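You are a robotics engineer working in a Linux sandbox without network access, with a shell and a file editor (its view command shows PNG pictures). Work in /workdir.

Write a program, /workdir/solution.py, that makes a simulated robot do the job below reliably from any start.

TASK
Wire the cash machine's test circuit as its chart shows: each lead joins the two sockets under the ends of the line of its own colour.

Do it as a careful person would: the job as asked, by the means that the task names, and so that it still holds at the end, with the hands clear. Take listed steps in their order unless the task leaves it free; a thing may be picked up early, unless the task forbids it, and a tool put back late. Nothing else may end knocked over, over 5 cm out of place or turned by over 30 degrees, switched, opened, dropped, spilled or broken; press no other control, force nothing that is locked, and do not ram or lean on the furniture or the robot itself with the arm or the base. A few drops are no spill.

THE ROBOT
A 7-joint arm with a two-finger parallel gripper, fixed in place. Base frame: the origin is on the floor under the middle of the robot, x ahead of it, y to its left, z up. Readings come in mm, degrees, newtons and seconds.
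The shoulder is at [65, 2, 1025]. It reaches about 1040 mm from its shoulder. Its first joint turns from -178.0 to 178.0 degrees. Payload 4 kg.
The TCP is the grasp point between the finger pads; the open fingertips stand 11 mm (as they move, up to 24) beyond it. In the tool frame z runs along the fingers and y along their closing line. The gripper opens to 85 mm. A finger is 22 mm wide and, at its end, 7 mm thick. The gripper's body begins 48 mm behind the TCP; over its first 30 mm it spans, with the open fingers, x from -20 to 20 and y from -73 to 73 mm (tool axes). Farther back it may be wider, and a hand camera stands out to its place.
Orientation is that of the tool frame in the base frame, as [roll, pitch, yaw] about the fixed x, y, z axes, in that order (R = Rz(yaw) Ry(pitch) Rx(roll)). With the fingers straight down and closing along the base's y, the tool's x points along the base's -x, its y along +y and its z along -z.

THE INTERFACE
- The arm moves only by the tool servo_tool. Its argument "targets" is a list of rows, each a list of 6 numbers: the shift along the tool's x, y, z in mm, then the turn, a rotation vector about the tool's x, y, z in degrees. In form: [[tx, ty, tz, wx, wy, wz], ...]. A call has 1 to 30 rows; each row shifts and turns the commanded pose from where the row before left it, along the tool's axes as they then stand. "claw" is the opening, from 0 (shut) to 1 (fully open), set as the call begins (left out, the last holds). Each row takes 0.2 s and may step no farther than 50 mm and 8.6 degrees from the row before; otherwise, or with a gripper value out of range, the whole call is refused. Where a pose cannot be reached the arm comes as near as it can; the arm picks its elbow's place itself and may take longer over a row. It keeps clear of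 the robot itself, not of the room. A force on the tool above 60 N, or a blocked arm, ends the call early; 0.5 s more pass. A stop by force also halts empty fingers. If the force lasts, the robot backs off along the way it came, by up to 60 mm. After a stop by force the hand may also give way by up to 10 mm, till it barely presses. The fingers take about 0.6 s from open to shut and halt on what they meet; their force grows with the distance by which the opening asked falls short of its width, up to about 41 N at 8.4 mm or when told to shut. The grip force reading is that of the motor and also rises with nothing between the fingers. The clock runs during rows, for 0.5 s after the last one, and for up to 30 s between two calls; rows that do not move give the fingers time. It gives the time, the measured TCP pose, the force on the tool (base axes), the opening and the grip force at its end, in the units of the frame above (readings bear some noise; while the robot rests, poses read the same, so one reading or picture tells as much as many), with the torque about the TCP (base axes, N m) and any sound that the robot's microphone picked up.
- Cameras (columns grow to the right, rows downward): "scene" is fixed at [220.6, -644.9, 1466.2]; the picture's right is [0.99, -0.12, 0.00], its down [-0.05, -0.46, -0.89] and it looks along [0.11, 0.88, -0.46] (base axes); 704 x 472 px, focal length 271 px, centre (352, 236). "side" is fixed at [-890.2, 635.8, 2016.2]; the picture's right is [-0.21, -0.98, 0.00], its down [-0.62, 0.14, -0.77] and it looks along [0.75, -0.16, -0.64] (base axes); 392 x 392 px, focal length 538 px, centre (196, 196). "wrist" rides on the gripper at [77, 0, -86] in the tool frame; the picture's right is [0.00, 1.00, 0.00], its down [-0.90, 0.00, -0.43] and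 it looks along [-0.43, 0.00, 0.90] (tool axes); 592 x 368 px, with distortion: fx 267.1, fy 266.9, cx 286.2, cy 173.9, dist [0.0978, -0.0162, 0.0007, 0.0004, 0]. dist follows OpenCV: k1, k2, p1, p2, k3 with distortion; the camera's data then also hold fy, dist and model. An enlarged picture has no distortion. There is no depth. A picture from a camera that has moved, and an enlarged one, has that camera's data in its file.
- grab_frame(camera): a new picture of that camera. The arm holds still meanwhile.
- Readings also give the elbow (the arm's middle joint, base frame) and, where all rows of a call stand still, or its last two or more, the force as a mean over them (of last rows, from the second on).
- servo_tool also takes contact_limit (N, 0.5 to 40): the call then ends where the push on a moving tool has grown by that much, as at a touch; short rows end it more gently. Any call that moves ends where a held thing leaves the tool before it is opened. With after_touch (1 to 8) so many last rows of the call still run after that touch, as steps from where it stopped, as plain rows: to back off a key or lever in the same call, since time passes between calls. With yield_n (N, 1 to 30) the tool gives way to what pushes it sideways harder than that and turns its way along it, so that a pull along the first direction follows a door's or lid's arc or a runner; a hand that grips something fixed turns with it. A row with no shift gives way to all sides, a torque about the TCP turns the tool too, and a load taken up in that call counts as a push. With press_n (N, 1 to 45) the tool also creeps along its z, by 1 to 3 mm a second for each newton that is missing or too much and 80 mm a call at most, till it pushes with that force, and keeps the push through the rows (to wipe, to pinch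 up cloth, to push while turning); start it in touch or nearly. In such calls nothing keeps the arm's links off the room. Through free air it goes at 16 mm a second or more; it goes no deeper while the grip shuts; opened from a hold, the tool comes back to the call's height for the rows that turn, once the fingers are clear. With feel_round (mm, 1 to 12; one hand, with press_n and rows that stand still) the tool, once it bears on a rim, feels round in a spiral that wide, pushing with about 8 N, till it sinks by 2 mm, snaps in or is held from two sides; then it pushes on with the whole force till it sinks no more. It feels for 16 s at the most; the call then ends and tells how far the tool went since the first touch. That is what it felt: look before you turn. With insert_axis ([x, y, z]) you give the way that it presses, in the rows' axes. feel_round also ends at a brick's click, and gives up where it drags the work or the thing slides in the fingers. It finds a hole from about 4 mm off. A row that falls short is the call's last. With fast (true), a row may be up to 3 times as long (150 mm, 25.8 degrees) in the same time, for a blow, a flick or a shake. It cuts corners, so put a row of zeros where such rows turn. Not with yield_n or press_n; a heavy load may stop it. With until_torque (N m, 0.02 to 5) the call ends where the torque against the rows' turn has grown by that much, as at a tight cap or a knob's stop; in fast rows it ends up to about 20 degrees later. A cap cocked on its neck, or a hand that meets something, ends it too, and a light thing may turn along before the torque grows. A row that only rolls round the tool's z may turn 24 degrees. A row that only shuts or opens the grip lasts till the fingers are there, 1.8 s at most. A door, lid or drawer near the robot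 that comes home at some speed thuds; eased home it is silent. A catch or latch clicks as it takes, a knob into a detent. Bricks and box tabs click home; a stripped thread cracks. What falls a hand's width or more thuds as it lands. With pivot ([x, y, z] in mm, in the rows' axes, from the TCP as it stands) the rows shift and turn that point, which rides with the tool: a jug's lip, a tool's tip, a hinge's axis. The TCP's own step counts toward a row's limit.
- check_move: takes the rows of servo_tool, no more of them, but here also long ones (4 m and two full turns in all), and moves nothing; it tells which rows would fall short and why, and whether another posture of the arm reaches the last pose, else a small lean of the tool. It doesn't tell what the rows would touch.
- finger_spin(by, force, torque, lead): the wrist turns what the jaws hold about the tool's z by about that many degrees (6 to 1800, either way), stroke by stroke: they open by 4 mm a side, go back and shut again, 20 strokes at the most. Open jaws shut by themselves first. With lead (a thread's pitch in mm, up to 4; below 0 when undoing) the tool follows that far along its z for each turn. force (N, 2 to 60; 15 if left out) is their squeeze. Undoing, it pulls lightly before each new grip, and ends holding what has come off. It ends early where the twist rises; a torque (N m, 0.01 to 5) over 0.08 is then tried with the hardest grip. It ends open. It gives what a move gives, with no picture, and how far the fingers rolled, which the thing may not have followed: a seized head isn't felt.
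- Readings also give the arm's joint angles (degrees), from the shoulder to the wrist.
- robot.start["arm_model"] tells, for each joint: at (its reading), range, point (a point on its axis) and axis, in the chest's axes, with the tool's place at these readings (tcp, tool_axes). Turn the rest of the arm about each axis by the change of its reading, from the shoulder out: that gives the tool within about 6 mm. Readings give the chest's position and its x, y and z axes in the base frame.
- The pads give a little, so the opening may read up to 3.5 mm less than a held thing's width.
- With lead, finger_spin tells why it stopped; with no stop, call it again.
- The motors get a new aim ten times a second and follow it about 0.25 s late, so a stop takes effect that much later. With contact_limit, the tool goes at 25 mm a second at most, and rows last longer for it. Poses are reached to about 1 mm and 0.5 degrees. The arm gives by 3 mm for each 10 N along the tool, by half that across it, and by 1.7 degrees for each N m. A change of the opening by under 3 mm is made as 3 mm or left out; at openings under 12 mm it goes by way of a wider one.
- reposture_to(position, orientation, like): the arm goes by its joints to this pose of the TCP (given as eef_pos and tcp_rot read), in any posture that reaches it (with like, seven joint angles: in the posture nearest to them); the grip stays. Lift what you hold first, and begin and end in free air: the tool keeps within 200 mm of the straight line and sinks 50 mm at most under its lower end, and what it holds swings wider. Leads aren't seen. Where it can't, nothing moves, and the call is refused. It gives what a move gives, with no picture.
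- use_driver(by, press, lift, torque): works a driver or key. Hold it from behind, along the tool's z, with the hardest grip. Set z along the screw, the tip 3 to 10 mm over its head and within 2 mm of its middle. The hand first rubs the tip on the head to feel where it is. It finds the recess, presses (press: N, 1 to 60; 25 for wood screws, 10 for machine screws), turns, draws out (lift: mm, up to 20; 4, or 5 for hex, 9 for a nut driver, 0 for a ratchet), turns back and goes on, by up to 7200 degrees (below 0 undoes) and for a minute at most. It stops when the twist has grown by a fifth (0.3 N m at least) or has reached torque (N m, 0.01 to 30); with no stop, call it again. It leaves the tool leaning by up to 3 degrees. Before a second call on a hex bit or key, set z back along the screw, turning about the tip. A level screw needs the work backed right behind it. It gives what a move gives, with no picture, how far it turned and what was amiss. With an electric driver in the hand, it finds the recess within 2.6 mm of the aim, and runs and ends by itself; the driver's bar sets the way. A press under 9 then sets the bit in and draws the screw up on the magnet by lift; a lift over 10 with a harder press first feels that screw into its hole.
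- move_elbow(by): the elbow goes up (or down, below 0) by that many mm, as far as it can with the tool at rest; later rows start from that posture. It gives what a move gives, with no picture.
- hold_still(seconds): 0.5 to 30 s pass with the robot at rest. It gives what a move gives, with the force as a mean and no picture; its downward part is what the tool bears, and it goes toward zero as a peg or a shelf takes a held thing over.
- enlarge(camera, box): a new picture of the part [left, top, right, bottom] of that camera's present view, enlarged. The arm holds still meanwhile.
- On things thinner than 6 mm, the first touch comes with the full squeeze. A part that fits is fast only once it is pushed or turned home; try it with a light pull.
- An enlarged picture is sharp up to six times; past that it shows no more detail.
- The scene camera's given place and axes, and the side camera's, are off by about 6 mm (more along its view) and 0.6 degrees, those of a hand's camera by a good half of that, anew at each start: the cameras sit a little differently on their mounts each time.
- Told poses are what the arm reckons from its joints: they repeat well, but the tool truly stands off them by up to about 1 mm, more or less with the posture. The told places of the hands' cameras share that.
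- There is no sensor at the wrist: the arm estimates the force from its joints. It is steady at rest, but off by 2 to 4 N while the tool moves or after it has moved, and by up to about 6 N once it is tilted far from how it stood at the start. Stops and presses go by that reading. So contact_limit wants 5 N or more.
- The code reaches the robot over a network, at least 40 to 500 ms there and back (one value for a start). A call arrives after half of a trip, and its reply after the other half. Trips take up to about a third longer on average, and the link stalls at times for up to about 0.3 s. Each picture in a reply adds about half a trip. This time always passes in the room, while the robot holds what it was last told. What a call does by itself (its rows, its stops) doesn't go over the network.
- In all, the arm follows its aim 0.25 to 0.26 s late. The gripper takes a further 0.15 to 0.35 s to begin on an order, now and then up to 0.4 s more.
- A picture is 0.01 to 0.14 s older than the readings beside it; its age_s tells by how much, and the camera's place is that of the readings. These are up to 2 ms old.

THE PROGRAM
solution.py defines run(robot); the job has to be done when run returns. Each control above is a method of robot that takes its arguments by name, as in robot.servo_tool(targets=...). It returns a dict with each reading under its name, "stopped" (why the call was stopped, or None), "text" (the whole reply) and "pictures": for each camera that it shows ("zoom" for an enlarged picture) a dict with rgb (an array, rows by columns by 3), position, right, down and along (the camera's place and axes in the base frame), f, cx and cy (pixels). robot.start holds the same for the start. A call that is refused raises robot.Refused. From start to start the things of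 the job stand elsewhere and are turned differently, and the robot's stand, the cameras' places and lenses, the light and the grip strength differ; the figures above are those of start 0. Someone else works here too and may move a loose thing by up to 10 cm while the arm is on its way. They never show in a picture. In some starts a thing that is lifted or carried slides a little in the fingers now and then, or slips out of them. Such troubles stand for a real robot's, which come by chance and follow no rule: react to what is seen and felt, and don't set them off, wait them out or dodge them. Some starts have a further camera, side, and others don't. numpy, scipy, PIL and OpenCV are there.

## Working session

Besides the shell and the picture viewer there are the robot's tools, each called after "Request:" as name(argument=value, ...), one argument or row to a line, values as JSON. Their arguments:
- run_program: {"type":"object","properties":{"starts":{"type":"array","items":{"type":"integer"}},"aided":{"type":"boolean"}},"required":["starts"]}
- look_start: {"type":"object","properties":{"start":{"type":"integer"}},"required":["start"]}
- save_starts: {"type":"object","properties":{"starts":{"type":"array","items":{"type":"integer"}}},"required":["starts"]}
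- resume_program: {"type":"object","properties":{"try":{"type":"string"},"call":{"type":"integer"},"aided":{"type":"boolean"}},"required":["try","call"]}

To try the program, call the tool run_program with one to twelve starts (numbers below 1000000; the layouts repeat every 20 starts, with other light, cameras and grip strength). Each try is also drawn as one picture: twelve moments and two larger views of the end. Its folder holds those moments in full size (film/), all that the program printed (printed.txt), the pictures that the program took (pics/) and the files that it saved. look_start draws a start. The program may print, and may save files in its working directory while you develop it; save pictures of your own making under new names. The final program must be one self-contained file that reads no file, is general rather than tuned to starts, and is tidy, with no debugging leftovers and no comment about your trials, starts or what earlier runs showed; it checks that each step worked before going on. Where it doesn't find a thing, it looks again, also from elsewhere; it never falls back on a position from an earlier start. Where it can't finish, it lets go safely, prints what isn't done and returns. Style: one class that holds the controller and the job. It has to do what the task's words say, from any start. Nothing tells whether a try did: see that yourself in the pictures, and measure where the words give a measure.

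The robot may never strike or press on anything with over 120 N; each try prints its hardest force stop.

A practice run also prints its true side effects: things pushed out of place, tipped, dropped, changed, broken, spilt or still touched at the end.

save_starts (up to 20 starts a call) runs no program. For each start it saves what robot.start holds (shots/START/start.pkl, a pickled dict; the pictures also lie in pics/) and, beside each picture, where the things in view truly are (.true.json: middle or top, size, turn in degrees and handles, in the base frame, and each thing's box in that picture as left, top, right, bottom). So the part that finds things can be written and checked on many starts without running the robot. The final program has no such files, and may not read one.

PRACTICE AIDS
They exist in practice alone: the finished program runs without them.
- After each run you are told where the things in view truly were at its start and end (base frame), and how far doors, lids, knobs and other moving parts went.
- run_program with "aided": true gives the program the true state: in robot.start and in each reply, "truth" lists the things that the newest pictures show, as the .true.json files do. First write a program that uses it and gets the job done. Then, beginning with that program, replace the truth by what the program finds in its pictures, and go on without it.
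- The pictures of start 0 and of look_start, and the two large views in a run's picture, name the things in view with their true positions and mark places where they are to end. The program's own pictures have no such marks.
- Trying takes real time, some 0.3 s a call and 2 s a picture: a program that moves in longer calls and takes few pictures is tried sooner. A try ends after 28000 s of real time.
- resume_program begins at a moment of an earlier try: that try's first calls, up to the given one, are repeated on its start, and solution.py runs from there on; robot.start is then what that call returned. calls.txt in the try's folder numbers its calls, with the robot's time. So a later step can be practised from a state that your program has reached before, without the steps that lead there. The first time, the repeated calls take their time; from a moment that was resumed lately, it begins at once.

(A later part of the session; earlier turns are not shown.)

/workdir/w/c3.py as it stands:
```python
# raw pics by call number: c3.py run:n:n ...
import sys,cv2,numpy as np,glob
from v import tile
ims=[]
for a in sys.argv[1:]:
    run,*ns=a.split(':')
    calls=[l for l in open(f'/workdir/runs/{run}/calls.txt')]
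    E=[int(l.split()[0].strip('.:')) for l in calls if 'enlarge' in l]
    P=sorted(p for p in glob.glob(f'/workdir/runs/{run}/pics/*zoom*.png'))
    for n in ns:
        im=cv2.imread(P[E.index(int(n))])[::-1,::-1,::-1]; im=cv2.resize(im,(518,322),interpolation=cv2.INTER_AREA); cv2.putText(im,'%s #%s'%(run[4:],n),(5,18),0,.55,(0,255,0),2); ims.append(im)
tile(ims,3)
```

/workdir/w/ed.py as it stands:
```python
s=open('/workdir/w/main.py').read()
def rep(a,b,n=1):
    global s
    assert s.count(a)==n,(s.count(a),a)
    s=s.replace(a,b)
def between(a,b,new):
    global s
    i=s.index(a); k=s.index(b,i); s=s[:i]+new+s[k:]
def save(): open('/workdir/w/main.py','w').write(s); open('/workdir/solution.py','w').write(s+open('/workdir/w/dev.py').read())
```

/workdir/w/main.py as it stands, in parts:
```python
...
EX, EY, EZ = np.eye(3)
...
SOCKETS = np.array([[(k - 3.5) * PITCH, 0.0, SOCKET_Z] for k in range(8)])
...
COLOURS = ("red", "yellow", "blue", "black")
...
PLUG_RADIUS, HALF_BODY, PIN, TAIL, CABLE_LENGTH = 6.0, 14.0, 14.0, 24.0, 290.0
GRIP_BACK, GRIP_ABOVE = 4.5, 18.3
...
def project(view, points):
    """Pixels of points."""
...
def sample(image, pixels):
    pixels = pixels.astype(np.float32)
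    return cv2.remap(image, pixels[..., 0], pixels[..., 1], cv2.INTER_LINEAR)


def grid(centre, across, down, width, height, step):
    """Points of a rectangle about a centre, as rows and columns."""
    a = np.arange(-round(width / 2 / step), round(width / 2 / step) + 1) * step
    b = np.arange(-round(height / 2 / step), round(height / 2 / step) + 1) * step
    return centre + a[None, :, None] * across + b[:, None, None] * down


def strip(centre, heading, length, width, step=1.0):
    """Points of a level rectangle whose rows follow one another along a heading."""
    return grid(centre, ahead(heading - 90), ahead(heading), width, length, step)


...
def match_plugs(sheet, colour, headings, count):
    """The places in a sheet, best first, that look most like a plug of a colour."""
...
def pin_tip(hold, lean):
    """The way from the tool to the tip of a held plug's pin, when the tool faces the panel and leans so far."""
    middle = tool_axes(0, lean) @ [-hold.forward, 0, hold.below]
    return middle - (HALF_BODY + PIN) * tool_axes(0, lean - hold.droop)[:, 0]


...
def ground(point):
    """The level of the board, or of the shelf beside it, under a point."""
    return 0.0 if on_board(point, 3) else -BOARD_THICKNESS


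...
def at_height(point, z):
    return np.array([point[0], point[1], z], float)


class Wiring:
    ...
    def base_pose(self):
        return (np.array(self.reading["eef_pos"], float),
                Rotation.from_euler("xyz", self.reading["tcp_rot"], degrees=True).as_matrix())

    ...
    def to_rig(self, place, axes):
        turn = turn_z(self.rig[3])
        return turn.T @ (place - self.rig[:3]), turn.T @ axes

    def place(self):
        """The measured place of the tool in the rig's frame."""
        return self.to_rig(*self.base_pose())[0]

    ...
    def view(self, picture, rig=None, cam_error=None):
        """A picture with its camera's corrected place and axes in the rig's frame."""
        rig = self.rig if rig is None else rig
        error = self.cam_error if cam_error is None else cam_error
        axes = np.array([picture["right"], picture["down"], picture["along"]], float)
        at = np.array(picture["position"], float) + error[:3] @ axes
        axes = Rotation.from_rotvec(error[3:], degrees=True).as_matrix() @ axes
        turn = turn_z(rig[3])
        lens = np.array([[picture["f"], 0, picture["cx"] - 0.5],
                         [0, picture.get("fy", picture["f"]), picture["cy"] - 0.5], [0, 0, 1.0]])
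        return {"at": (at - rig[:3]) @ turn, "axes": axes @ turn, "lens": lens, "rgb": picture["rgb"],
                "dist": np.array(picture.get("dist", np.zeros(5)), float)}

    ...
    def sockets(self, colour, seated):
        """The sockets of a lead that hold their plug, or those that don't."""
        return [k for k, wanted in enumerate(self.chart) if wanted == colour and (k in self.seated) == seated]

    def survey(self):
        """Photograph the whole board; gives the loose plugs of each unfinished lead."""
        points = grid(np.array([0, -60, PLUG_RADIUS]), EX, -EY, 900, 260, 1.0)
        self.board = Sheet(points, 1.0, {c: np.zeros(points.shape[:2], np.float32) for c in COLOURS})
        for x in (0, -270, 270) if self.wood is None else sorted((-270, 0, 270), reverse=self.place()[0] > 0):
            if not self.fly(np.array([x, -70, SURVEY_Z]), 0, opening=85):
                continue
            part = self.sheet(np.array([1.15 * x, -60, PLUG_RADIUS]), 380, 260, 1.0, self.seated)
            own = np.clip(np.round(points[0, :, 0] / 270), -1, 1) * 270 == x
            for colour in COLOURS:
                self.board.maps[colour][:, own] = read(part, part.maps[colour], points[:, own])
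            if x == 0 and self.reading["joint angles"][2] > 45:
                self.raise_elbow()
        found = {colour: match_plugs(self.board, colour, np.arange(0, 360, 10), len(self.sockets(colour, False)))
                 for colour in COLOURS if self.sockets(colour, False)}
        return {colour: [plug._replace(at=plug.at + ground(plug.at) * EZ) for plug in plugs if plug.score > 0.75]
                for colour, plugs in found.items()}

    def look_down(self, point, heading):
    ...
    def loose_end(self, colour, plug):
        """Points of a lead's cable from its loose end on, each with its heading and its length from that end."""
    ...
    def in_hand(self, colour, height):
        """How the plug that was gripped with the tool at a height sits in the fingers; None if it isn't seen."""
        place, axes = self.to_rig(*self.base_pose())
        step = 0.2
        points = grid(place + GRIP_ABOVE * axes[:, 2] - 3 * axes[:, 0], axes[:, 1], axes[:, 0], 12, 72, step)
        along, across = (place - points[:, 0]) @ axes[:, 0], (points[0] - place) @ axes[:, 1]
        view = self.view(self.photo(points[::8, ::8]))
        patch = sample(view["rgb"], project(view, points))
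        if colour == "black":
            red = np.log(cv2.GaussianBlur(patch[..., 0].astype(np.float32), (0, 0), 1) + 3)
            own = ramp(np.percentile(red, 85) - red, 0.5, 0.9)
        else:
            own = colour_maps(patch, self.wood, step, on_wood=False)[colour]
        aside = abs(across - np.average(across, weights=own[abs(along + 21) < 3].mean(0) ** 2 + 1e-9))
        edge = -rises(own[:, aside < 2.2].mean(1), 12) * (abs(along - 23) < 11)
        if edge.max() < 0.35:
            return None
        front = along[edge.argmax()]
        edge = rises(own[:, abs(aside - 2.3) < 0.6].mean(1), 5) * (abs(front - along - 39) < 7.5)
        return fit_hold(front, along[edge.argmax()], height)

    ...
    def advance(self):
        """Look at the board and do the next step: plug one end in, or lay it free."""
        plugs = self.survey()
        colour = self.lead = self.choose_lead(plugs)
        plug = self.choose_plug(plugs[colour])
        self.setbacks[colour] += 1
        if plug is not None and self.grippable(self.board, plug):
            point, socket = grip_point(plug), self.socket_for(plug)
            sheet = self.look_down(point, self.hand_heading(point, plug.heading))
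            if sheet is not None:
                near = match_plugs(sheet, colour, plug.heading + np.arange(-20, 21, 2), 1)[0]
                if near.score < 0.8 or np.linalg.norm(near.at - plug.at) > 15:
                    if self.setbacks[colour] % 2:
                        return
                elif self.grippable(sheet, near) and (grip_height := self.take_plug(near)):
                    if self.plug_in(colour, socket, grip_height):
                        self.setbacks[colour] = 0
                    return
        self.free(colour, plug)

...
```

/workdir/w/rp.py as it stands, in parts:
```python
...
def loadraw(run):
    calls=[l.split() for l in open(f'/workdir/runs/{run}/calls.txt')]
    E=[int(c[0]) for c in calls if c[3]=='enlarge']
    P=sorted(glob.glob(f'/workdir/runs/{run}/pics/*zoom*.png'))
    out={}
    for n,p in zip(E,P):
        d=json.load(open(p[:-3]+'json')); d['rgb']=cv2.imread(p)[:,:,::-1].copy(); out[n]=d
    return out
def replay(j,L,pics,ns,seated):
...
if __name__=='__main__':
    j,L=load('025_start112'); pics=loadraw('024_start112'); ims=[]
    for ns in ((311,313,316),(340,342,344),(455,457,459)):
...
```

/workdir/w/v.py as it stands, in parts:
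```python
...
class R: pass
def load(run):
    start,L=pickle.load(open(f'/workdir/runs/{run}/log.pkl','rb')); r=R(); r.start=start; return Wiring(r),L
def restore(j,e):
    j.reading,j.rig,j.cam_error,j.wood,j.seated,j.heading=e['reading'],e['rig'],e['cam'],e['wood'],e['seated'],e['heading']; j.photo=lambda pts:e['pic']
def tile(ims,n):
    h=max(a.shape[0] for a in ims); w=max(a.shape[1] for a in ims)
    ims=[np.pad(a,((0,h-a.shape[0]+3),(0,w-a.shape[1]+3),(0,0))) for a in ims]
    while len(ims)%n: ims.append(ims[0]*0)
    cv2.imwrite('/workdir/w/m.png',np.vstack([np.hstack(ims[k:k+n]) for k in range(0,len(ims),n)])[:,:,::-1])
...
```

View /workdir/w/m.png

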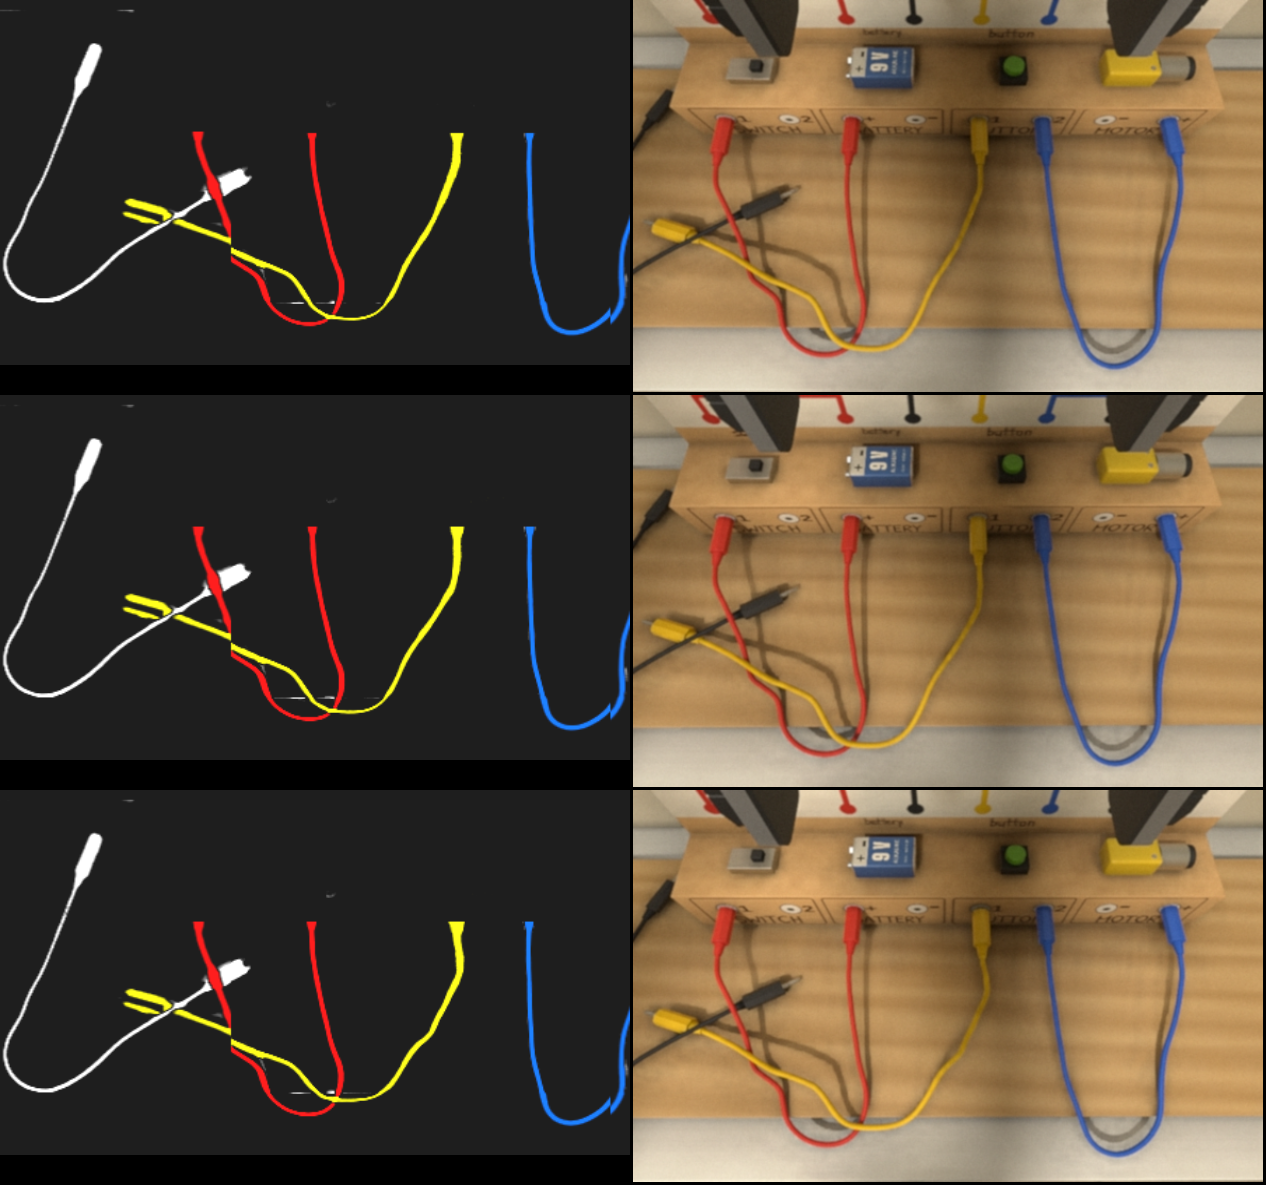

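```bash
cd /workdir/w && python3 - <<'E'
from ed import *
rep('''        found = {colour: match_plugs(self.board, colour, np.arange(0, 360, 10), len(self.sockets(colour, False)))
                 for colour in COLOURS if self.sockets(colour, False)}
        return {colour: [plug._replace(at=plug.at + ground(plug.at) * EZ) for plug in plugs if plug.score > 0.75]
                for colour, plugs in found.items()}
''','''        return {colour: self.loose_plugs(colour) for colour in COLOURS if self.sockets(colour, False)}

    def loose_plugs(self, colour):
        """The plugs of a lead that lie on the board; the cable's stub behind a seated plug isn't one."""
        plugs = [plug for plug in match_plugs(self.board, colour, np.arange(0, 360, 10), 2) if plug.score > 0.75]
        for socket in self.sockets(colour, True):
            stub = at_height(SOCKETS[socket], PLUG_RADIUS) - (HALF_BODY + TAIL) * EY
            plugs = [plug for plug in plugs if np.linalg.norm(plug.at - stub) > 22 or abs(plug.heading) > 45][:1]
        return [plug._replace(at=plug.at + ground(plug.at) * EZ) for plug in plugs]
''')
rep('''                    if self.setbacks[colour] % 2:
                        return
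''','''                    if self.setbacks[colour] % 2:
                        return
                    if self.sockets(colour, True):
                        plug = None
''')
save()
E
cat > rp2.py <<'E'
from rp import *
j,L=load('025_start112'); pics=loadraw('024_start112')
for ns in ((311,313,316),(340,342,344),(455,457,459)):
    f=replay(j,L,pics,ns,{0,2,4,5,7}); c=j.loose_end('yellow',None)
    print(ns,f['yellow'],len(c),c[0][0].round(),round(c[0][1]),c[0][2])
import os
diff=tot=0
for run in sorted(glob.glob('/workdir/runs/02[125]_start*')):
    j,L=load(os.path.basename(run)); S=[e for e in L if 'survey' in e['who'][:3]]
    for k in range(3,len(S)-2,3):
        by={int(np.sign(e['args'][0][0])):e for e in S[k:k+3]}
        if len(by)<3: continue
        def fly(place,h,opening): restore(j,by[int(np.sign(place[0]))]); return True
        restore(j,S[k]); j.fly=fly; j.raise_elbow=lambda:None; j.chart=['red','yellow','red','black','yellow','blue','black','blue']
        if not any(len(j.sockets(c,True))==1 for c in COLOURS): continue
        f=j.survey()
        for c in f:
            if j.sockets(c,True):
                old=[p for p in match_plugs(j.board,c,np.arange(0,360,10),1) if p.score>.75]; tot+=1
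                if [p.score for p in old]!=[p.score for p in f[c]] or not old: print(run[-11:],S[k]['n'],c,[(round(p.score,2),p.at.round(),int(p.heading)) for p in old],'->',[(round(p.score,2),p.at.round(),int(p.heading)) for p in f[c]])
print(tot)
E
python3 rp2.py; python3 c3.py 024_start117:191:201:213:232:243:254
```

```text
(311, 313, 316) [] 58 [-168.  -90.    6.] 68 0.0
(340, 342, 344) [] 58 [-169.  -89.    6.] 68 0.0
(455, 457, 459) [] 58 [-172.  -88.    6.] 68 0.0
122
```

View /workdir/w/m.png

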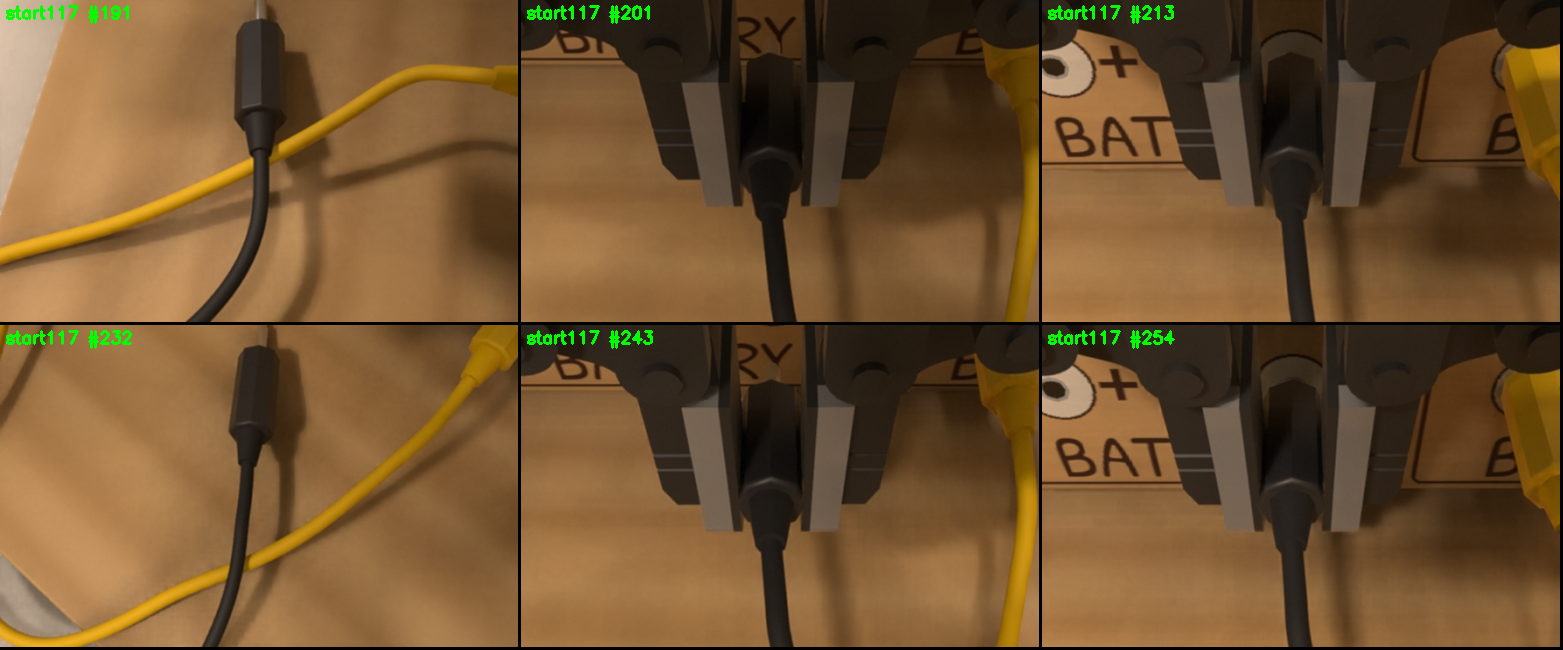

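```bash
cd /workdir/w && cat > rp3.py <<'E'
from rp import *
import main
j,L=load('025_start117'); pics=loadraw('024_start117')
e=[e for e in L if e['who'][0]=='in_hand'][0]; restore(j,e)
p0,R0=j.base_pose(); ax=lambda p:np.array([p['right'],p['down'],p['along']]).T
rel=R0.T@ax(e['pic']); off=R0.T@(np.array(e['pic']['position'])-p0)
fh=main.fit_hold
def spy(f,s,h): print('   front %.1f sleeve %.1f len %.1f'%(f,s,f-s),end=' '); return fh(f,s,h)
main.fit_hold=spy
ims=[]
for n,c in ((169,'black'),(201,'black'),(213,'black'),(243,'black'),(254,'black'),(284,'black')):
    p=pics[n]; R=ax(p)@rel.T; U,_,V=np.linalg.svd(R); R=U@V
    j.reading=dict(e['reading'],eef_pos=(np.array(p['position'])-R@off).tolist(),tcp_rot=Rotation.from_matrix(R).as_euler('xyz',degrees=True).tolist()); j.photo=lambda pts:p
    pl,A=j.to_rig(*j.base_pose())
    h=j.in_hand(c,24.6); print(n,pl.round(1),'lean %.1f'%np.degrees(np.arcsin(A[1,2])),h and np.round(h,1))
    pts=grid(pl+GRIP_ABOVE*A[:,2]-3*A[:,0],A[:,1],A[:,0],24,72,0.2); a=sample(p['rgb'],project(j.view(p),pts)); a=(255*(a/255.)**.5).astype(np.uint8)
    for v in range(-30,40,10): cv2.putText(a,'-%d'%v if v>=0 else '%d'%v,(0,int((39-v)/.2)+3),0,.3,(0,255,0),1)
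    ims.append(cv2.resize(a,None,fx=1.6,fy=1.6))
tile(ims,6)
E
python3 rp3.py; cat ../runs/02[125]_start*/log.txt | grep 'in_hand' | sed 's/.*in_hand \[\([a-z]*\) .*hold(.* \(-\?[0-9]*\))/\2/' | sort -n | uniq -c | tr -s ' \n' ' '
```

```text
   front 22.4 sleeve -20.0 len 42.4 169 [119.9 -47.   47. ] lean -0.1 [ 3.3 18.6  0. ]
   front 24.2 sleeve -14.4 len 38.6 201 [-25.4 -47.9  47. ] lean 0.6 [ 4.3 16.2 10. ]
213 [-24.6 -26.5  44.5] lean 11.6 None
   front 23.8 sleeve -15.4 len 39.2 243 [-24.5 -47.8  48.5] lean 0.0 [ 3.9 16.4  9. ]
254 [-24.4 -26.2  45.3] lean 9.5 None
   front 23.6 sleeve -15.4 len 39.0 284 [-24.3 -48.   48. ] lean 0.0 [ 3.7 16.4  9. ]
 3 -4 1 -3 2 -2 5 -1 158 0 1 1 3 3 1 4 1 5 1 16 
```

View /workdir/w/m.png

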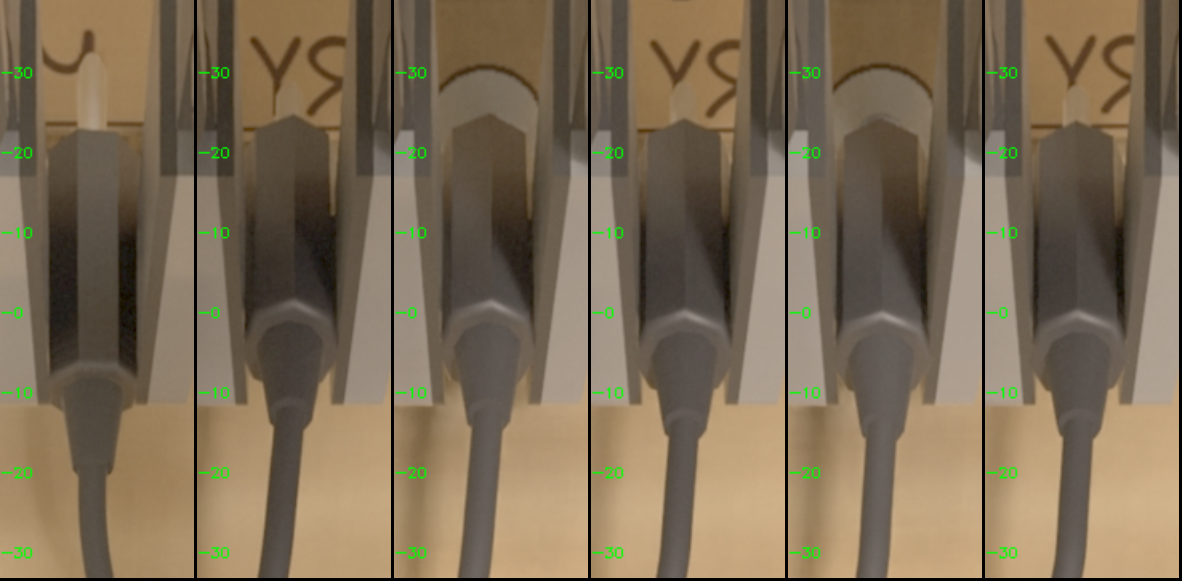

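```bash
cd /workdir/w && cat >> rp3.py <<'E'
print()
for n in (201,213,254):
    p=pics[n]; R=ax(p)@rel.T; U,_,V=np.linalg.svd(R); R=U@V
    j.reading=dict(e['reading'],eef_pos=(np.array(p['position'])-R@off).tolist(),tcp_rot=Rotation.from_matrix(R).as_euler('xyz',degrees=True).tolist())
    place,axes=j.to_rig(*j.base_pose())
    points=grid(place+GRIP_ABOVE*axes[:,2]-3*axes[:,0],axes[:,1],axes[:,0],12,72,.2); along=(place-points[:,0])@axes[:,0]
    patch=sample(p['rgb'],project(j.view(p),points)).astype(float)
    print(n,'p85',np.percentile(patch[...,0],85)); 
    for ch in (0,2): print('  ',[int(patch[np.abs(along-a).argmin(),22:39,ch].mean()) for a in range(34,10,-2)])
E
python3 rp3.py | tail -9; python3 - <<'E'
import glob,re,os
from collections import Counter
c=Counter()
for f in glob.glob('/workdir/runs/0[12][0-9]_start*/log.txt'):
    for l in open(f):
        if l.startswith('<') and ' pin_is_in ' in l: c[(l.split()[3],l.split()[-1])]+=1
        if l.startswith('<') and ' in_hand ' in l and l.strip().endswith('None'): c[('in_hand None',l.split()[3])]+=1
print(c)
E
```

```text
201 p85 124.0
   [62, 56, 68, 78, 78, 35, 30, 28, 27, 21, 18, 15]
   [15, 14, 18, 26, 28, 12, 13, 12, 12, 8, 7, 6]
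213 p85 122.0
   [52, 51, 49, 56, 55, 34, 33, 32, 31, 27, 24, 22]
   [15, 15, 27, 31, 30, 12, 12, 12, 12, 10, 10, 10]
254 p85 127.0
   [52, 51, 54, 57, 56, 41, 31, 31, 30, 27, 24, 22]
   [14, 14, 30, 31, 30, 22, 12, 12, 13, 11, 11, 11]
Counter({('in_hand None', '[red'): 2, ('[red', 'True'): 2, ('in_hand None', '[black'): 1, ('in_hand None', '[yellow'): 1})
```

```bash
cd /workdir/w && cat > rp4.py <<'E'
from rp import *
import main,os,inspect,textwrap
src=textwrap.dedent(inspect.getsource(Wiring.in_hand))
def variant(lo,hi,chan):
    s=src.replace('0.5, 0.9)','%s, %s)'%(lo,hi)).replace('patch[..., 0]',chan).replace('    if edge.max() < 0.35:','    E.append(edge.max())\n    if edge.max() < 0.35:')
    g=dict(vars(main)); g['E']=[]; exec(s,g); return g['in_hand'],g['E']
V={k:variant(*k) for k in ((.5,.9,'patch[..., 0]'),(.5,1.2,'patch[..., 0]'),(.5,1.4,'patch[..., 0]'),(.4,1.3,'patch.mean(2)'),(.5,1.3,'patch.mean(2)'))}
H={k:[] for k in V}
for run in sorted(glob.glob('/workdir/runs/01[89]_start*')+glob.glob('/workdir/runs/02[0125]_start*')):
    j,L=load(os.path.basename(run))
    for e in L:
        if e['who'][0]=='in_hand' and e['args'][0]=='black':
            restore(j,e)
            for k,(f,E) in V.items(): H[k].append(f(j,*e['args']) or (np.nan,)*3)
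j,L=load('025_start117'); pics=loadraw('024_start117')
e=[e for e in L if e['who'][0]=='in_hand'][0]; restore(j,e)
p0,R0=j.base_pose(); ax=lambda p:np.array([p['right'],p['down'],p['along']]).T
rel=R0.T@ax(e['pic']); off=R0.T@(np.array(e['pic']['position'])-p0)
base=np.array(list(H.values())[0],float)
for k,(f,E) in V.items():
    h=np.array(H[k],float); d=h-base
    print(k,len(h),'none',np.isnan(h[:,0]).sum(),'edge low',np.sort(E)[:4].round(2),'dfwd %.2f max %.2f'%(np.nanmean(d[:,0]),np.nanmax(abs(d[:,0]))),'ddroop',np.unique(d[:,2],return_counts=True))
    for n in (213,254):
        p=pics[n]; R=ax(p)@rel.T; U,_,W=np.linalg.svd(R); R=U@W
        j.reading=dict(e['reading'],eef_pos=(np.array(p['position'])-R@off).tolist(),tcp_rot=Rotation.from_matrix(R).as_euler('xyz',degrees=True).tolist()); j.photo=lambda pts:p
        o=f(j,'black',24.6); print('    ',n,o and np.round(o,1),round(E[-1],2),o and (j.place()+pin_tip(o,10))[1].round(1),end='')
    print()
E
python3 rp4.py
```

```text
(0.5, 0.9, 'patch[..., 0]') 92 none 0 edge low [0.5  0.56 0.57 0.59] dfwd 0.00 max 0.00 ddroop (array([0.]), array([92]))
     213 None 0.26 None     254 None 0.23 None
(0.5, 1.2, 'patch[..., 0]') 92 none 7 edge low [0.29 0.32 0.32 0.34] dfwd -0.02 max 0.20 ddroop (array([ 0.,  1., nan]), array([82,  3,  7]))
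     213 [ 3.4 12.6 21. ] 0.5 6.5     254 [ 4.4 16.9  7. ] 0.45 9.1
(0.5, 1.4, 'patch[..., 0]') 92 none 35 edge low [0.22 0.25 0.25 0.26] dfwd -0.03 max 0.20 ddroop (array([ 0.,  1., nan]), array([55,  2, 35]))
     213 [ 3.4 12.6 21. ] 0.41 6.5     254 [ 4.2 16.7  8. ] 0.43 8.8
(0.4, 1.3, 'patch.mean(2)') 92 none 43 edge low [0.14 0.15 0.16 0.17] dfwd -0.00 max 0.20 ddroop (array([ 0.,  1., nan]), array([48,  1, 43]))
     213 [ 3.4 12.6 21. ] 0.5 6.5     254 [ 4.2 16.7  8. ] 0.49 8.8
(0.5, 1.3, 'patch.mean(2)') 92 none 54 edge low [0.1 0.1 0.1 0.1] dfwd -0.09 max 1.32 ddroop (array([ 0.,  1., 19., nan]), array([36,  1,  1, 54]))
     213 [ 3.4 12.6 21. ] 0.56 6.5     254 [ 3.2 13.  20. ] 0.55 6.8
```

```bash
cd /workdir && cp w/main.py solution.py && diff w/main_v5.py solution.py; awk 'length>120' solution.py | wc -l; python3 -B -c "import solution"; md5sum solution.py
```

```text
631,634c631,639
<         found = {colour: match_plugs(self.board, colour, np.arange(0, 360, 10), len(self.sockets(colour, False)))
<                  for colour in COLOURS if self.sockets(colour, False)}
<         return {colour: [plug._replace(at=plug.at + ground(plug.at) * EZ) for plug in plugs if plug.score > 0.75]
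<                 for colour, plugs in found.items()}
---
>         return {colour: self.loose_plugs(colour) for colour in COLOURS if self.sockets(colour, False)}
> 
>     def loose_plugs(self, colour):
>         """The plugs of a lead that lie on the board; the cable's stub behind a seated plug isn't one."""
>         plugs = [plug for plug in match_plugs(self.board, colour, np.arange(0, 360, 10), 2) if plug.score > 0.75]
>         for socket in self.sockets(colour, True):
>             stub = at_height(SOCKETS[socket], PLUG_RADIUS) - (HALF_BODY + TAIL) * EY
>             plugs = [plug for plug in plugs if np.linalg.norm(plug.at - stub) > 22 or abs(plug.heading) > 45][:1]
>         return [plug._replace(at=plug.at + ground(plug.at) * EZ) for plug in plugs]
932a938,939
>                     if self.sockets(colour, True):
>                         plug = None
0
36c781e99bcc8102d99ce88574887b22  solution.py
```

Request:
run_program(
  starts=[120,121,122,123,124,125,126,127,128,129],
)

```text
start 120: the program ran to its end; ended at 822 s after 541 calls; force stops 0; side effects: none; picture: runs/026_start120/film.png
truly, at the start (base frame, mm): red lead middle [611.0, 125.0, 758.0]; red plug middle [514.0, 155.0, 762.0], turned 59.0 degrees; red plug middle [539.0, 196.0, 762.0], turned 59.0 degrees; yellow lead middle [257.0, 506.0, 762.0]; yellow plug middle [312.0, 434.0, 762.0], turned 37.0 degrees; yellow plug middle [351.0, 463.0, 762.0], turned 37.0 degrees; black lead middle [206.0, 566.0, 758.0]; black plug middle [214.0, 465.0, 762.0], turned 18.0 degrees; black plug middle [260.0, 479.0, 762.0], turned 18.0 degrees; blue lead middle [702.0, 93.0, 759.0]; blue plug middle [631.0, 164.0, 763.0], turned 31.0 degrees; blue plug middle [673.0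, 193.0, 762.0], turned 26.0 degrees
truly, at the end (base frame, mm): red lead middle [288.0, 388.0, 768.0]; red plug middle [322.0, 489.0, 786.0], turned -42.0 degrees; red plug middle [390.0, 421.0, 786.0], turned -42.0 degrees; yellow lead middle [358.0, 331.0, 772.0]; yellow plug middle [458.0, 353.0, 786.0], turned 138.0 degrees; yellow plug middle [356.0, 455.0, 786.0], turned 138.0 degrees; black lead middle [409.0, 271.0, 770.0]; black plug middle [526.0, 285.0, 786.0], turned 138.0 degrees; black plug middle [424.0, 387.0, 786.0], turned 137.0 degrees; blue lead middle [457.0, 219.0, 769.0]; blue plug middle [492.0, 319.0, 786.0], turned -42.0 degrees; blue plug middle [560.0, 251.0, 786.0], turned -30.0 degrees
Done: all eight plugs are in their sockets.

start 121: the program ran to its end; ended at 717 s after 476 calls; force stops 0; side effects: none; picture: runs/026_start121/film.png
truly, at the start (base frame, mm): red lead middle [530.0, 45.0, 758.0]; red plug middle [480.0, 134.0, 762.0], turned 15.0 degrees; red plug middle [527.0, 147.0, 762.0], turned 15.0 degrees; yellow lead middle [174.0, 486.0, 758.0]; yellow plug middle [208.0, 390.0, 762.0], turned 33.0 degrees; yellow plug middle [248.0, 416.0, 762.0], turned 33.0 degrees; black lead middle [193.0, 558.0, 758.0]; black plug middle [254.0, 477.0, 762.0], turned 50.0 degrees; black plug middle [285.0, 513.0, 762.0], turned 50.0 degrees; blue lead middle [684.0, 24.0, 758.0]; blue plug middle [624.0, 106.0, 762.0], turned 22.0 degrees; blue plug middle [668.0, 124.0, 762.0], turned 22.0 degrees
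truly, at the end (base frame, mm): red lead middle [289.0, 316.0, 768.0]; red plug middle [322.0, 418.0, 786.0], turned -42.0 degrees; red plug middle [390.0, 350.0, 786.0], turned -36.0 degrees; yellow lead middle [343.0, 268.0, 767.0]; yellow plug middle [458.0, 282.0, 786.0], turned 138.0 degrees; yellow plug middle [356.0, 384.0, 786.0], turned 138.0 degrees; black lead middle [409.0, 202.0, 769.0]; black plug middle [526.0, 215.0, 786.0], turned 138.0 degrees; black plug middle [424.0, 316.0, 786.0], turned 137.0 degrees; blue lead middle [458.0, 147.0, 768.0]; blue plug middle [492.0, 248.0, 786.0], turned -43.0 degrees; blue plug middle [560.0, 181.0, 786.0], turned -35.0 degrees
Done: all eight plugs are in their sockets.

start 122: the program ran to its end; ended at 801 s after 514 calls; force stops 0; side effects: none; picture: runs/026_start122/film.png
truly, at the start (base frame, mm): red lead middle [633.0, 231.0, 758.0]; red plug middle [560.0, 302.0, 762.0], turned 32.0 degrees; red plug middle [601.0, 327.0, 762.0], turned 31.0 degrees; yellow lead middle [294.0, 561.0, 759.0]; yellow plug middle [375.0, 495.0, 762.0], turned 72.0 degrees; yellow plug middle [390.0, 541.0, 762.0], turned 72.0 degrees; black lead middle [222.0, 613.0, 758.0]; black plug middle [277.0, 527.0, 762.0], turned 46.0 degrees; black plug middle [311.0, 562.0, 762.0], turned 46.0 degrees; blue lead middle [655.0, 142.0, 759.0]; blue plug middle [596.0, 226.0, 762.0], turned 22.0 degrees; blue plug middle [642.0, 243.0, 762.0], turned 19.0 degrees
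truly, at the end (base frame, mm): red lead middle [361.0, 456.0, 768.0]; red plug middle [393.0, 560.0, 786.0], turned -43.0 degrees; red plug middle [461.0, 492.0, 786.0], turned 121.0 degrees; yellow lead middle [409.0, 414.0, 768.0]; yellow plug middle [529.0, 424.0, 786.0], turned 138.0 degrees; yellow plug middle [427.0, 525.0, 786.0], turned 138.0 degrees; black lead middle [480.0, 342.0, 769.0]; black plug middle [596.0, 356.0, 786.0], turned 138.0 degrees; black plug middle [495.0, 458.0, 786.0], turned 138.0 degrees; blue lead middle [527.0, 291.0, 772.0]; blue plug middle [563.0, 390.0, 786.0], turned -43.0 degrees; blue plug middle [630.0, 322.0, 786.0], turned -43.0 degrees
Done: all eight plugs are in their sockets.

start 123: the program ran to its end; ended at 868 s after 531 calls; force stops 0; side effects: none; picture: runs/026_start123/film.png
truly, at the start (base frame, mm): red lead middle [588.0, 129.0, 758.0]; red plug middle [497.0, 175.0, 762.0], turned 50.0 degrees; red plug middle [528.0, 211.0, 762.0], turned 50.0 degrees; yellow lead middle [218.0, 455.0, 758.0]; yellow plug middle [281.0, 376.0, 762.0], turned 52.0 degrees; yellow plug middle [311.0, 414.0, 762.0], turned 52.0 degrees; black lead middle [162.0, 521.0, 760.0]; black plug middle [229.0, 444.0, 762.0], turned 54.0 degrees; black plug middle [257.0, 483.0, 762.0], turned 54.0 degrees; blue lead middle [686.0, 94.0, 759.0]; blue plug middle [594.0, 138.0, 763.0], turned 47.0 degrees; blue plug middle [625.0, 175.0, 762.0], turned 50.0 degrees
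truly, at the end (base frame, mm): red lead middle [255.0, 350.0, 769.0]; red plug middle [287.0, 454.0, 786.0], turned -43.0 degrees; red plug middle [355.0, 386.0, 786.0], turned -39.0 degrees; yellow lead middle [307.0, 303.0, 770.0]; yellow plug middle [423.0, 318.0, 786.0], turned 138.0 degrees; yellow plug middle [321.0, 419.0, 786.0], turned 137.0 degrees; black lead middle [373.0, 238.0, 768.0]; black plug middle [490.0, 250.0, 786.0], turned 137.0 degrees; black plug middle [389.0, 352.0, 786.0], turned 137.0 degrees; blue lead middle [418.0, 187.0, 770.0]; blue plug middle [456.0, 284.0, 786.0], turned -43.0 degrees; blue plug middle [524.0, 216.0, 786.0], turned -38.0 degrees
Done: all eight plugs are in their sockets.

start 124: the program ran to its end; ended at 853 s after 477 calls; force stops 0; side effects: none; picture: runs/026_start124/film.png
truly, at the start (base frame, mm): red lead middle [654.0, 77.0, 759.0]; red plug middle [560.0, 116.0, 762.0], turned 54.0 degrees; red plug middle [588.0, 156.0, 762.0], turned 54.0 degrees; yellow lead middle [250.0, 507.0, 758.0]; yellow plug middle [279.0, 424.0, 762.0], turned 13.0 degrees; yellow plug middle [326.0, 435.0, 762.0], turned 13.0 degrees; black lead middle [212.0, 597.0, 758.0]; black plug middle [277.0, 519.0, 762.0], turned 53.0 degrees; black plug middle [306.0, 557.0, 762.0], turned 53.0 degrees; blue lead middle [714.0, 44.0, 759.0]; blue plug middle [664.0, 133.0, 763.0], turned 12.0 degrees; blue plug middle [710.0, 146.0, 762.0], turned 16.0 degrees
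truly, at the end (base frame, mm): red lead middle [327.0, 349.0, 769.0]; red plug middle [357.0, 454.0, 786.0], turned -43.0 degrees; red plug middle [425.0, 386.0, 786.0], turned -44.0 degrees; yellow lead middle [389.0, 296.0, 769.0]; yellow plug middle [493.0, 318.0, 786.0], turned 136.0 degrees; yellow plug middle [391.0, 420.0, 786.0], turned 136.0 degrees; black lead middle [445.0, 236.0, 769.0]; black plug middle [561.0, 250.0, 786.0], turned 137.0 degrees; black plug middle [459.0, 352.0, 786.0], turned 136.0 degrees; blue lead middle [494.0, 182.0, 769.0]; blue plug middle [527.0, 284.0, 786.0], turned -44.0 degrees; blue plug middle [595.0, 216.0, 786.0], turned -41.0 degrees
Done: all eight plugs are in their sockets.

start 125: the program ran to its end; ended at 730 s after 463 calls; force stops 0; side effects: none; picture: runs/026_start125/film.png
truly, at the start (base frame, mm): red lead middle [499.0, 91.0, 758.0]; red plug middle [437.0, 172.0, 762.0], turned 23.0 degrees; red plug middle [482.0, 191.0, 762.0], turned 23.0 degrees; yellow lead middle [199.0, 429.0, 758.0]; yellow plug middle [254.0, 343.0, 762.0], turned 46.0 degrees; yellow plug middle [287.0, 378.0, 762.0], turned 46.0 degrees; black lead middle [153.0, 563.0, 758.0]; black plug middle [214.0, 481.0, 762.0], turned 50.0 degrees; black plug middle [245.0, 518.0, 762.0], turned 50.0 degrees; blue lead middle [612.0, 59.0, 758.0]; blue plug middle [567.0, 150.0, 762.0], turned 13.0 degrees; blue plug middle [614.0, 160.0, 762.0], turned 13.0 degrees
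truly, at the end (base frame, mm): red lead middle [254.0, 351.0, 768.0]; red plug middle [287.0, 453.0, 786.0], turned -42.0 degrees; red plug middle [355.0, 386.0, 786.0], turned -36.0 degrees; yellow lead middle [308.0, 303.0, 768.0]; yellow plug middle [422.0, 318.0, 786.0], turned 138.0 degrees; yellow plug middle [321.0, 419.0, 786.0], turned 138.0 degrees; black lead middle [373.0, 237.0, 769.0]; black plug middle [490.0, 250.0, 786.0], turned 137.0 degrees; black plug middle [389.0, 352.0, 786.0], turned 137.0 degrees; blue lead middle [423.0, 182.0, 768.0]; blue plug middle [456.0, 284.0, 786.0], turned -43.0 degrees; blue plug middle [524.0, 216.0, 786.0], turned -37.0 degrees
Done: all eight plugs are in their sockets.

start 126: the program ran to its end; ended at 702 s after 474 calls; force stops 0; side effects: none; picture: runs/026_start126/film.png
truly, at the start (base frame, mm): red lead middle [712.0, 39.0, 758.0]; red plug middle [621.0, 85.0, 762.0], turned 51.0 degrees; red plug middle [651.0, 122.0, 762.0], turned 51.0 degrees; yellow lead middle [343.0, 414.0, 758.0]; yellow plug middle [363.0, 314.0, 762.0], turned 26.0 degrees; yellow plug middle [407.0, 335.0, 762.0], turned 26.0 degrees; black lead middle [251.0, 443.0, 759.0]; black plug middle [321.0, 369.0, 762.0], turned 57.0 degrees; black plug middle [347.0, 409.0, 763.0], turned 54.0 degrees; blue lead middle [852.0, 20.0, 758.0]; blue plug middle [754.0, 48.0, 762.0], turned 61.0 degrees; blue plug middle [778.0, 89.0, 762.0], turned 61.0 degrees
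truly, at the end (base frame, mm): red lead middle [396.0, 280.0, 769.0]; red plug middle [428.0, 383.0, 786.0], turned -42.0 degrees; red plug middle [496.0, 315.0, 786.0], turned -42.0 degrees; yellow lead middle [448.0, 232.0, 770.0]; yellow plug middle [564.0, 247.0, 786.0], turned 138.0 degrees; yellow plug middle [462.0, 349.0, 786.0], turned 137.0 degrees; black lead middle [515.0, 166.0, 768.0]; black plug middle [632.0, 179.0, 786.0], turned 138.0 degrees; black plug middle [530.0, 281.0, 786.0], turned 137.0 degrees; blue lead middle [564.0, 112.0, 768.0]; blue plug middle [598.0, 213.0, 786.0], turned -43.0 degrees; blue plug middle [666.0, 145.0, 786.0], turned -40.0 degrees
Done: all eight plugs are in their sockets.

start 127: the program ran to its end; ended at 1053 s after 640 calls; force stops 0; side effects: none; picture: runs/026_start127/film.png
truly, at the start (base frame, mm): red lead middle [697.0, 128.0, 758.0]; red plug middle [614.0, 187.0, 762.0], turned 41.0 degrees; red plug middle [650.0, 219.0, 762.0], turned 41.0 degrees; yellow lead middle [337.0, 487.0, 758.0]; yellow plug middle [395.0, 403.0, 762.0], turned 48.0 degrees; yellow plug middle [427.0, 439.0, 762.0], turned 49.0 degrees; black lead middle [256.0, 510.0, 760.0]; black plug middle [353.0, 472.0, 763.0], turned 77.0 degrees; black plug middle [356.0, 520.0, 763.0], turned 75.0 degrees; blue lead middle [758.0, 47.0, 759.0]; blue plug middle [674.0, 105.0, 762.0], turned 42.0 degrees; blue plug middle [710.0, 135.0, 763.0], turned 38.0 degrees
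truly, at the end (base frame, mm): red lead middle [418.0, 364.0, 809.0]; red plug middle [496.0, 385.0, 786.0], turned -46.0 degrees; red plug middle [428.0, 453.0, 786.0], turned 135.0 degrees; yellow lead middle [448.0, 304.0, 769.0]; yellow plug middle [564.0, 318.0, 786.0], turned 139.0 degrees; yellow plug middle [462.0, 419.0, 786.0], turned 138.0 degrees; black lead middle [530.0, 245.0, 770.0]; black plug middle [530.0, 352.0, 786.0], turned 138.0 degrees; black plug middle [632.0, 250.0, 786.0], turned 137.0 degrees; blue lead middle [565.0, 182.0, 768.0]; blue plug middle [598.0, 284.0, 786.0], turned -43.0 degrees; blue plug middle [666.0, 216.0, 786.0], turned -37.0 degrees
Done: all eight plugs are in their sockets.

start 128: the program ran to its end; ended at 798 s after 472 calls; force stops 0; side effects: none; picture: runs/026_start128/film.png
truly, at the start (base frame, mm): red lead middle [608.0, 135.0, 758.0]; red plug middle [525.0, 177.0, 762.0], turned 63.0 degrees; red plug middle [546.0, 220.0, 762.0], turned 63.0 degrees; yellow lead middle [194.0, 555.0, 758.0]; yellow plug middle [217.0, 456.0, 762.0], turned 27.0 degrees; yellow plug middle [260.0, 478.0, 762.0], turned 27.0 degrees; black lead middle [267.0, 519.0, 760.0]; black plug middle [310.0, 424.0, 762.0], turned 45.0 degrees; black plug middle [344.0, 458.0, 762.0], turned 45.0 degrees; blue lead middle [756.0, 77.0, 758.0]; blue plug middle [663.0, 119.0, 762.0], turned 52.0 degrees; blue plug middle [693.0, 156.0, 762.0], turned 52.0 degrees
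truly, at the end (base frame, mm): red lead middle [317.0, 361.0, 768.0]; red plug middle [357.0, 453.0, 786.0], turned -43.0 degrees; red plug middle [425.0, 386.0, 786.0], turned -38.0 degrees; yellow lead middle [382.0, 302.0, 768.0]; yellow plug middle [493.0, 318.0, 786.0], turned 137.0 degrees; yellow plug middle [391.0, 420.0, 786.0], turned 137.0 degrees; black lead middle [441.0, 241.0, 769.0]; black plug middle [561.0, 250.0, 786.0], turned 136.0 degrees; black plug middle [459.0, 352.0, 786.0], turned 137.0 degrees; blue lead middle [494.0, 182.0, 768.0]; blue plug middle [527.0, 284.0, 786.0], turned -43.0 degrees; blue plug middle [595.0, 216.0, 786.0], turned -39.0 degrees
Done: all eight plugs are in their sockets.

start 129: the program ran to its end; ended at 989 s after 541 calls; force stops 0; side effects: none; picture: runs/026_start129/film.png
truly, at the start (base frame, mm): red lead middle [631.0, 131.0, 758.0]; red plug middle [540.0, 170.0, 762.0], turned 52.0 degrees; red plug middle [566.0, 211.0, 762.0], turned 51.0 degrees; yellow lead middle [273.0, 516.0, 758.0]; yellow plug middle [286.0, 414.0, 762.0], turned 20.0 degrees; yellow plug middle [330.0, 433.0, 762.0], turned 21.0 degrees; black lead middle [213.0, 566.0, 760.0]; black plug middle [282.0, 489.0, 763.0], turned 54.0 degrees; black plug middle [310.0, 535.0, 762.0], turned 56.0 degrees; blue lead middle [667.0, 51.0, 760.0]; blue plug middle [572.0, 103.0, 762.0], turned 51.0 degrees; blue plug middle [620.0, 137.0, 762.0], turned 45.0 degrees
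truly, at the end (base frame, mm): red lead middle [325.0, 351.0, 768.0]; red plug middle [357.0, 453.0, 786.0], turned -43.0 degrees; red plug middle [425.0, 386.0, 786.0], turned 125.0 degrees; yellow lead middle [377.0, 303.0, 770.0]; yellow plug middle [493.0, 318.0, 786.0], turned 138.0 degrees; yellow plug middle [391.0, 419.0, 786.0], turned 138.0 degrees; black lead middle [444.0, 236.0, 768.0]; black plug middle [561.0, 250.0, 786.0], turned 138.0 degrees; black plug middle [459.0, 352.0, 786.0], turned 138.0 degrees; blue lead middle [490.0, 186.0, 771.0]; blue plug middle [527.0, 284.0, 786.0], turned -42.0 degrees; blue plug middle [595.0, 216.0, 786.0], turned -36.0 degrees
Done: all eight plugs are in their sockets.
```

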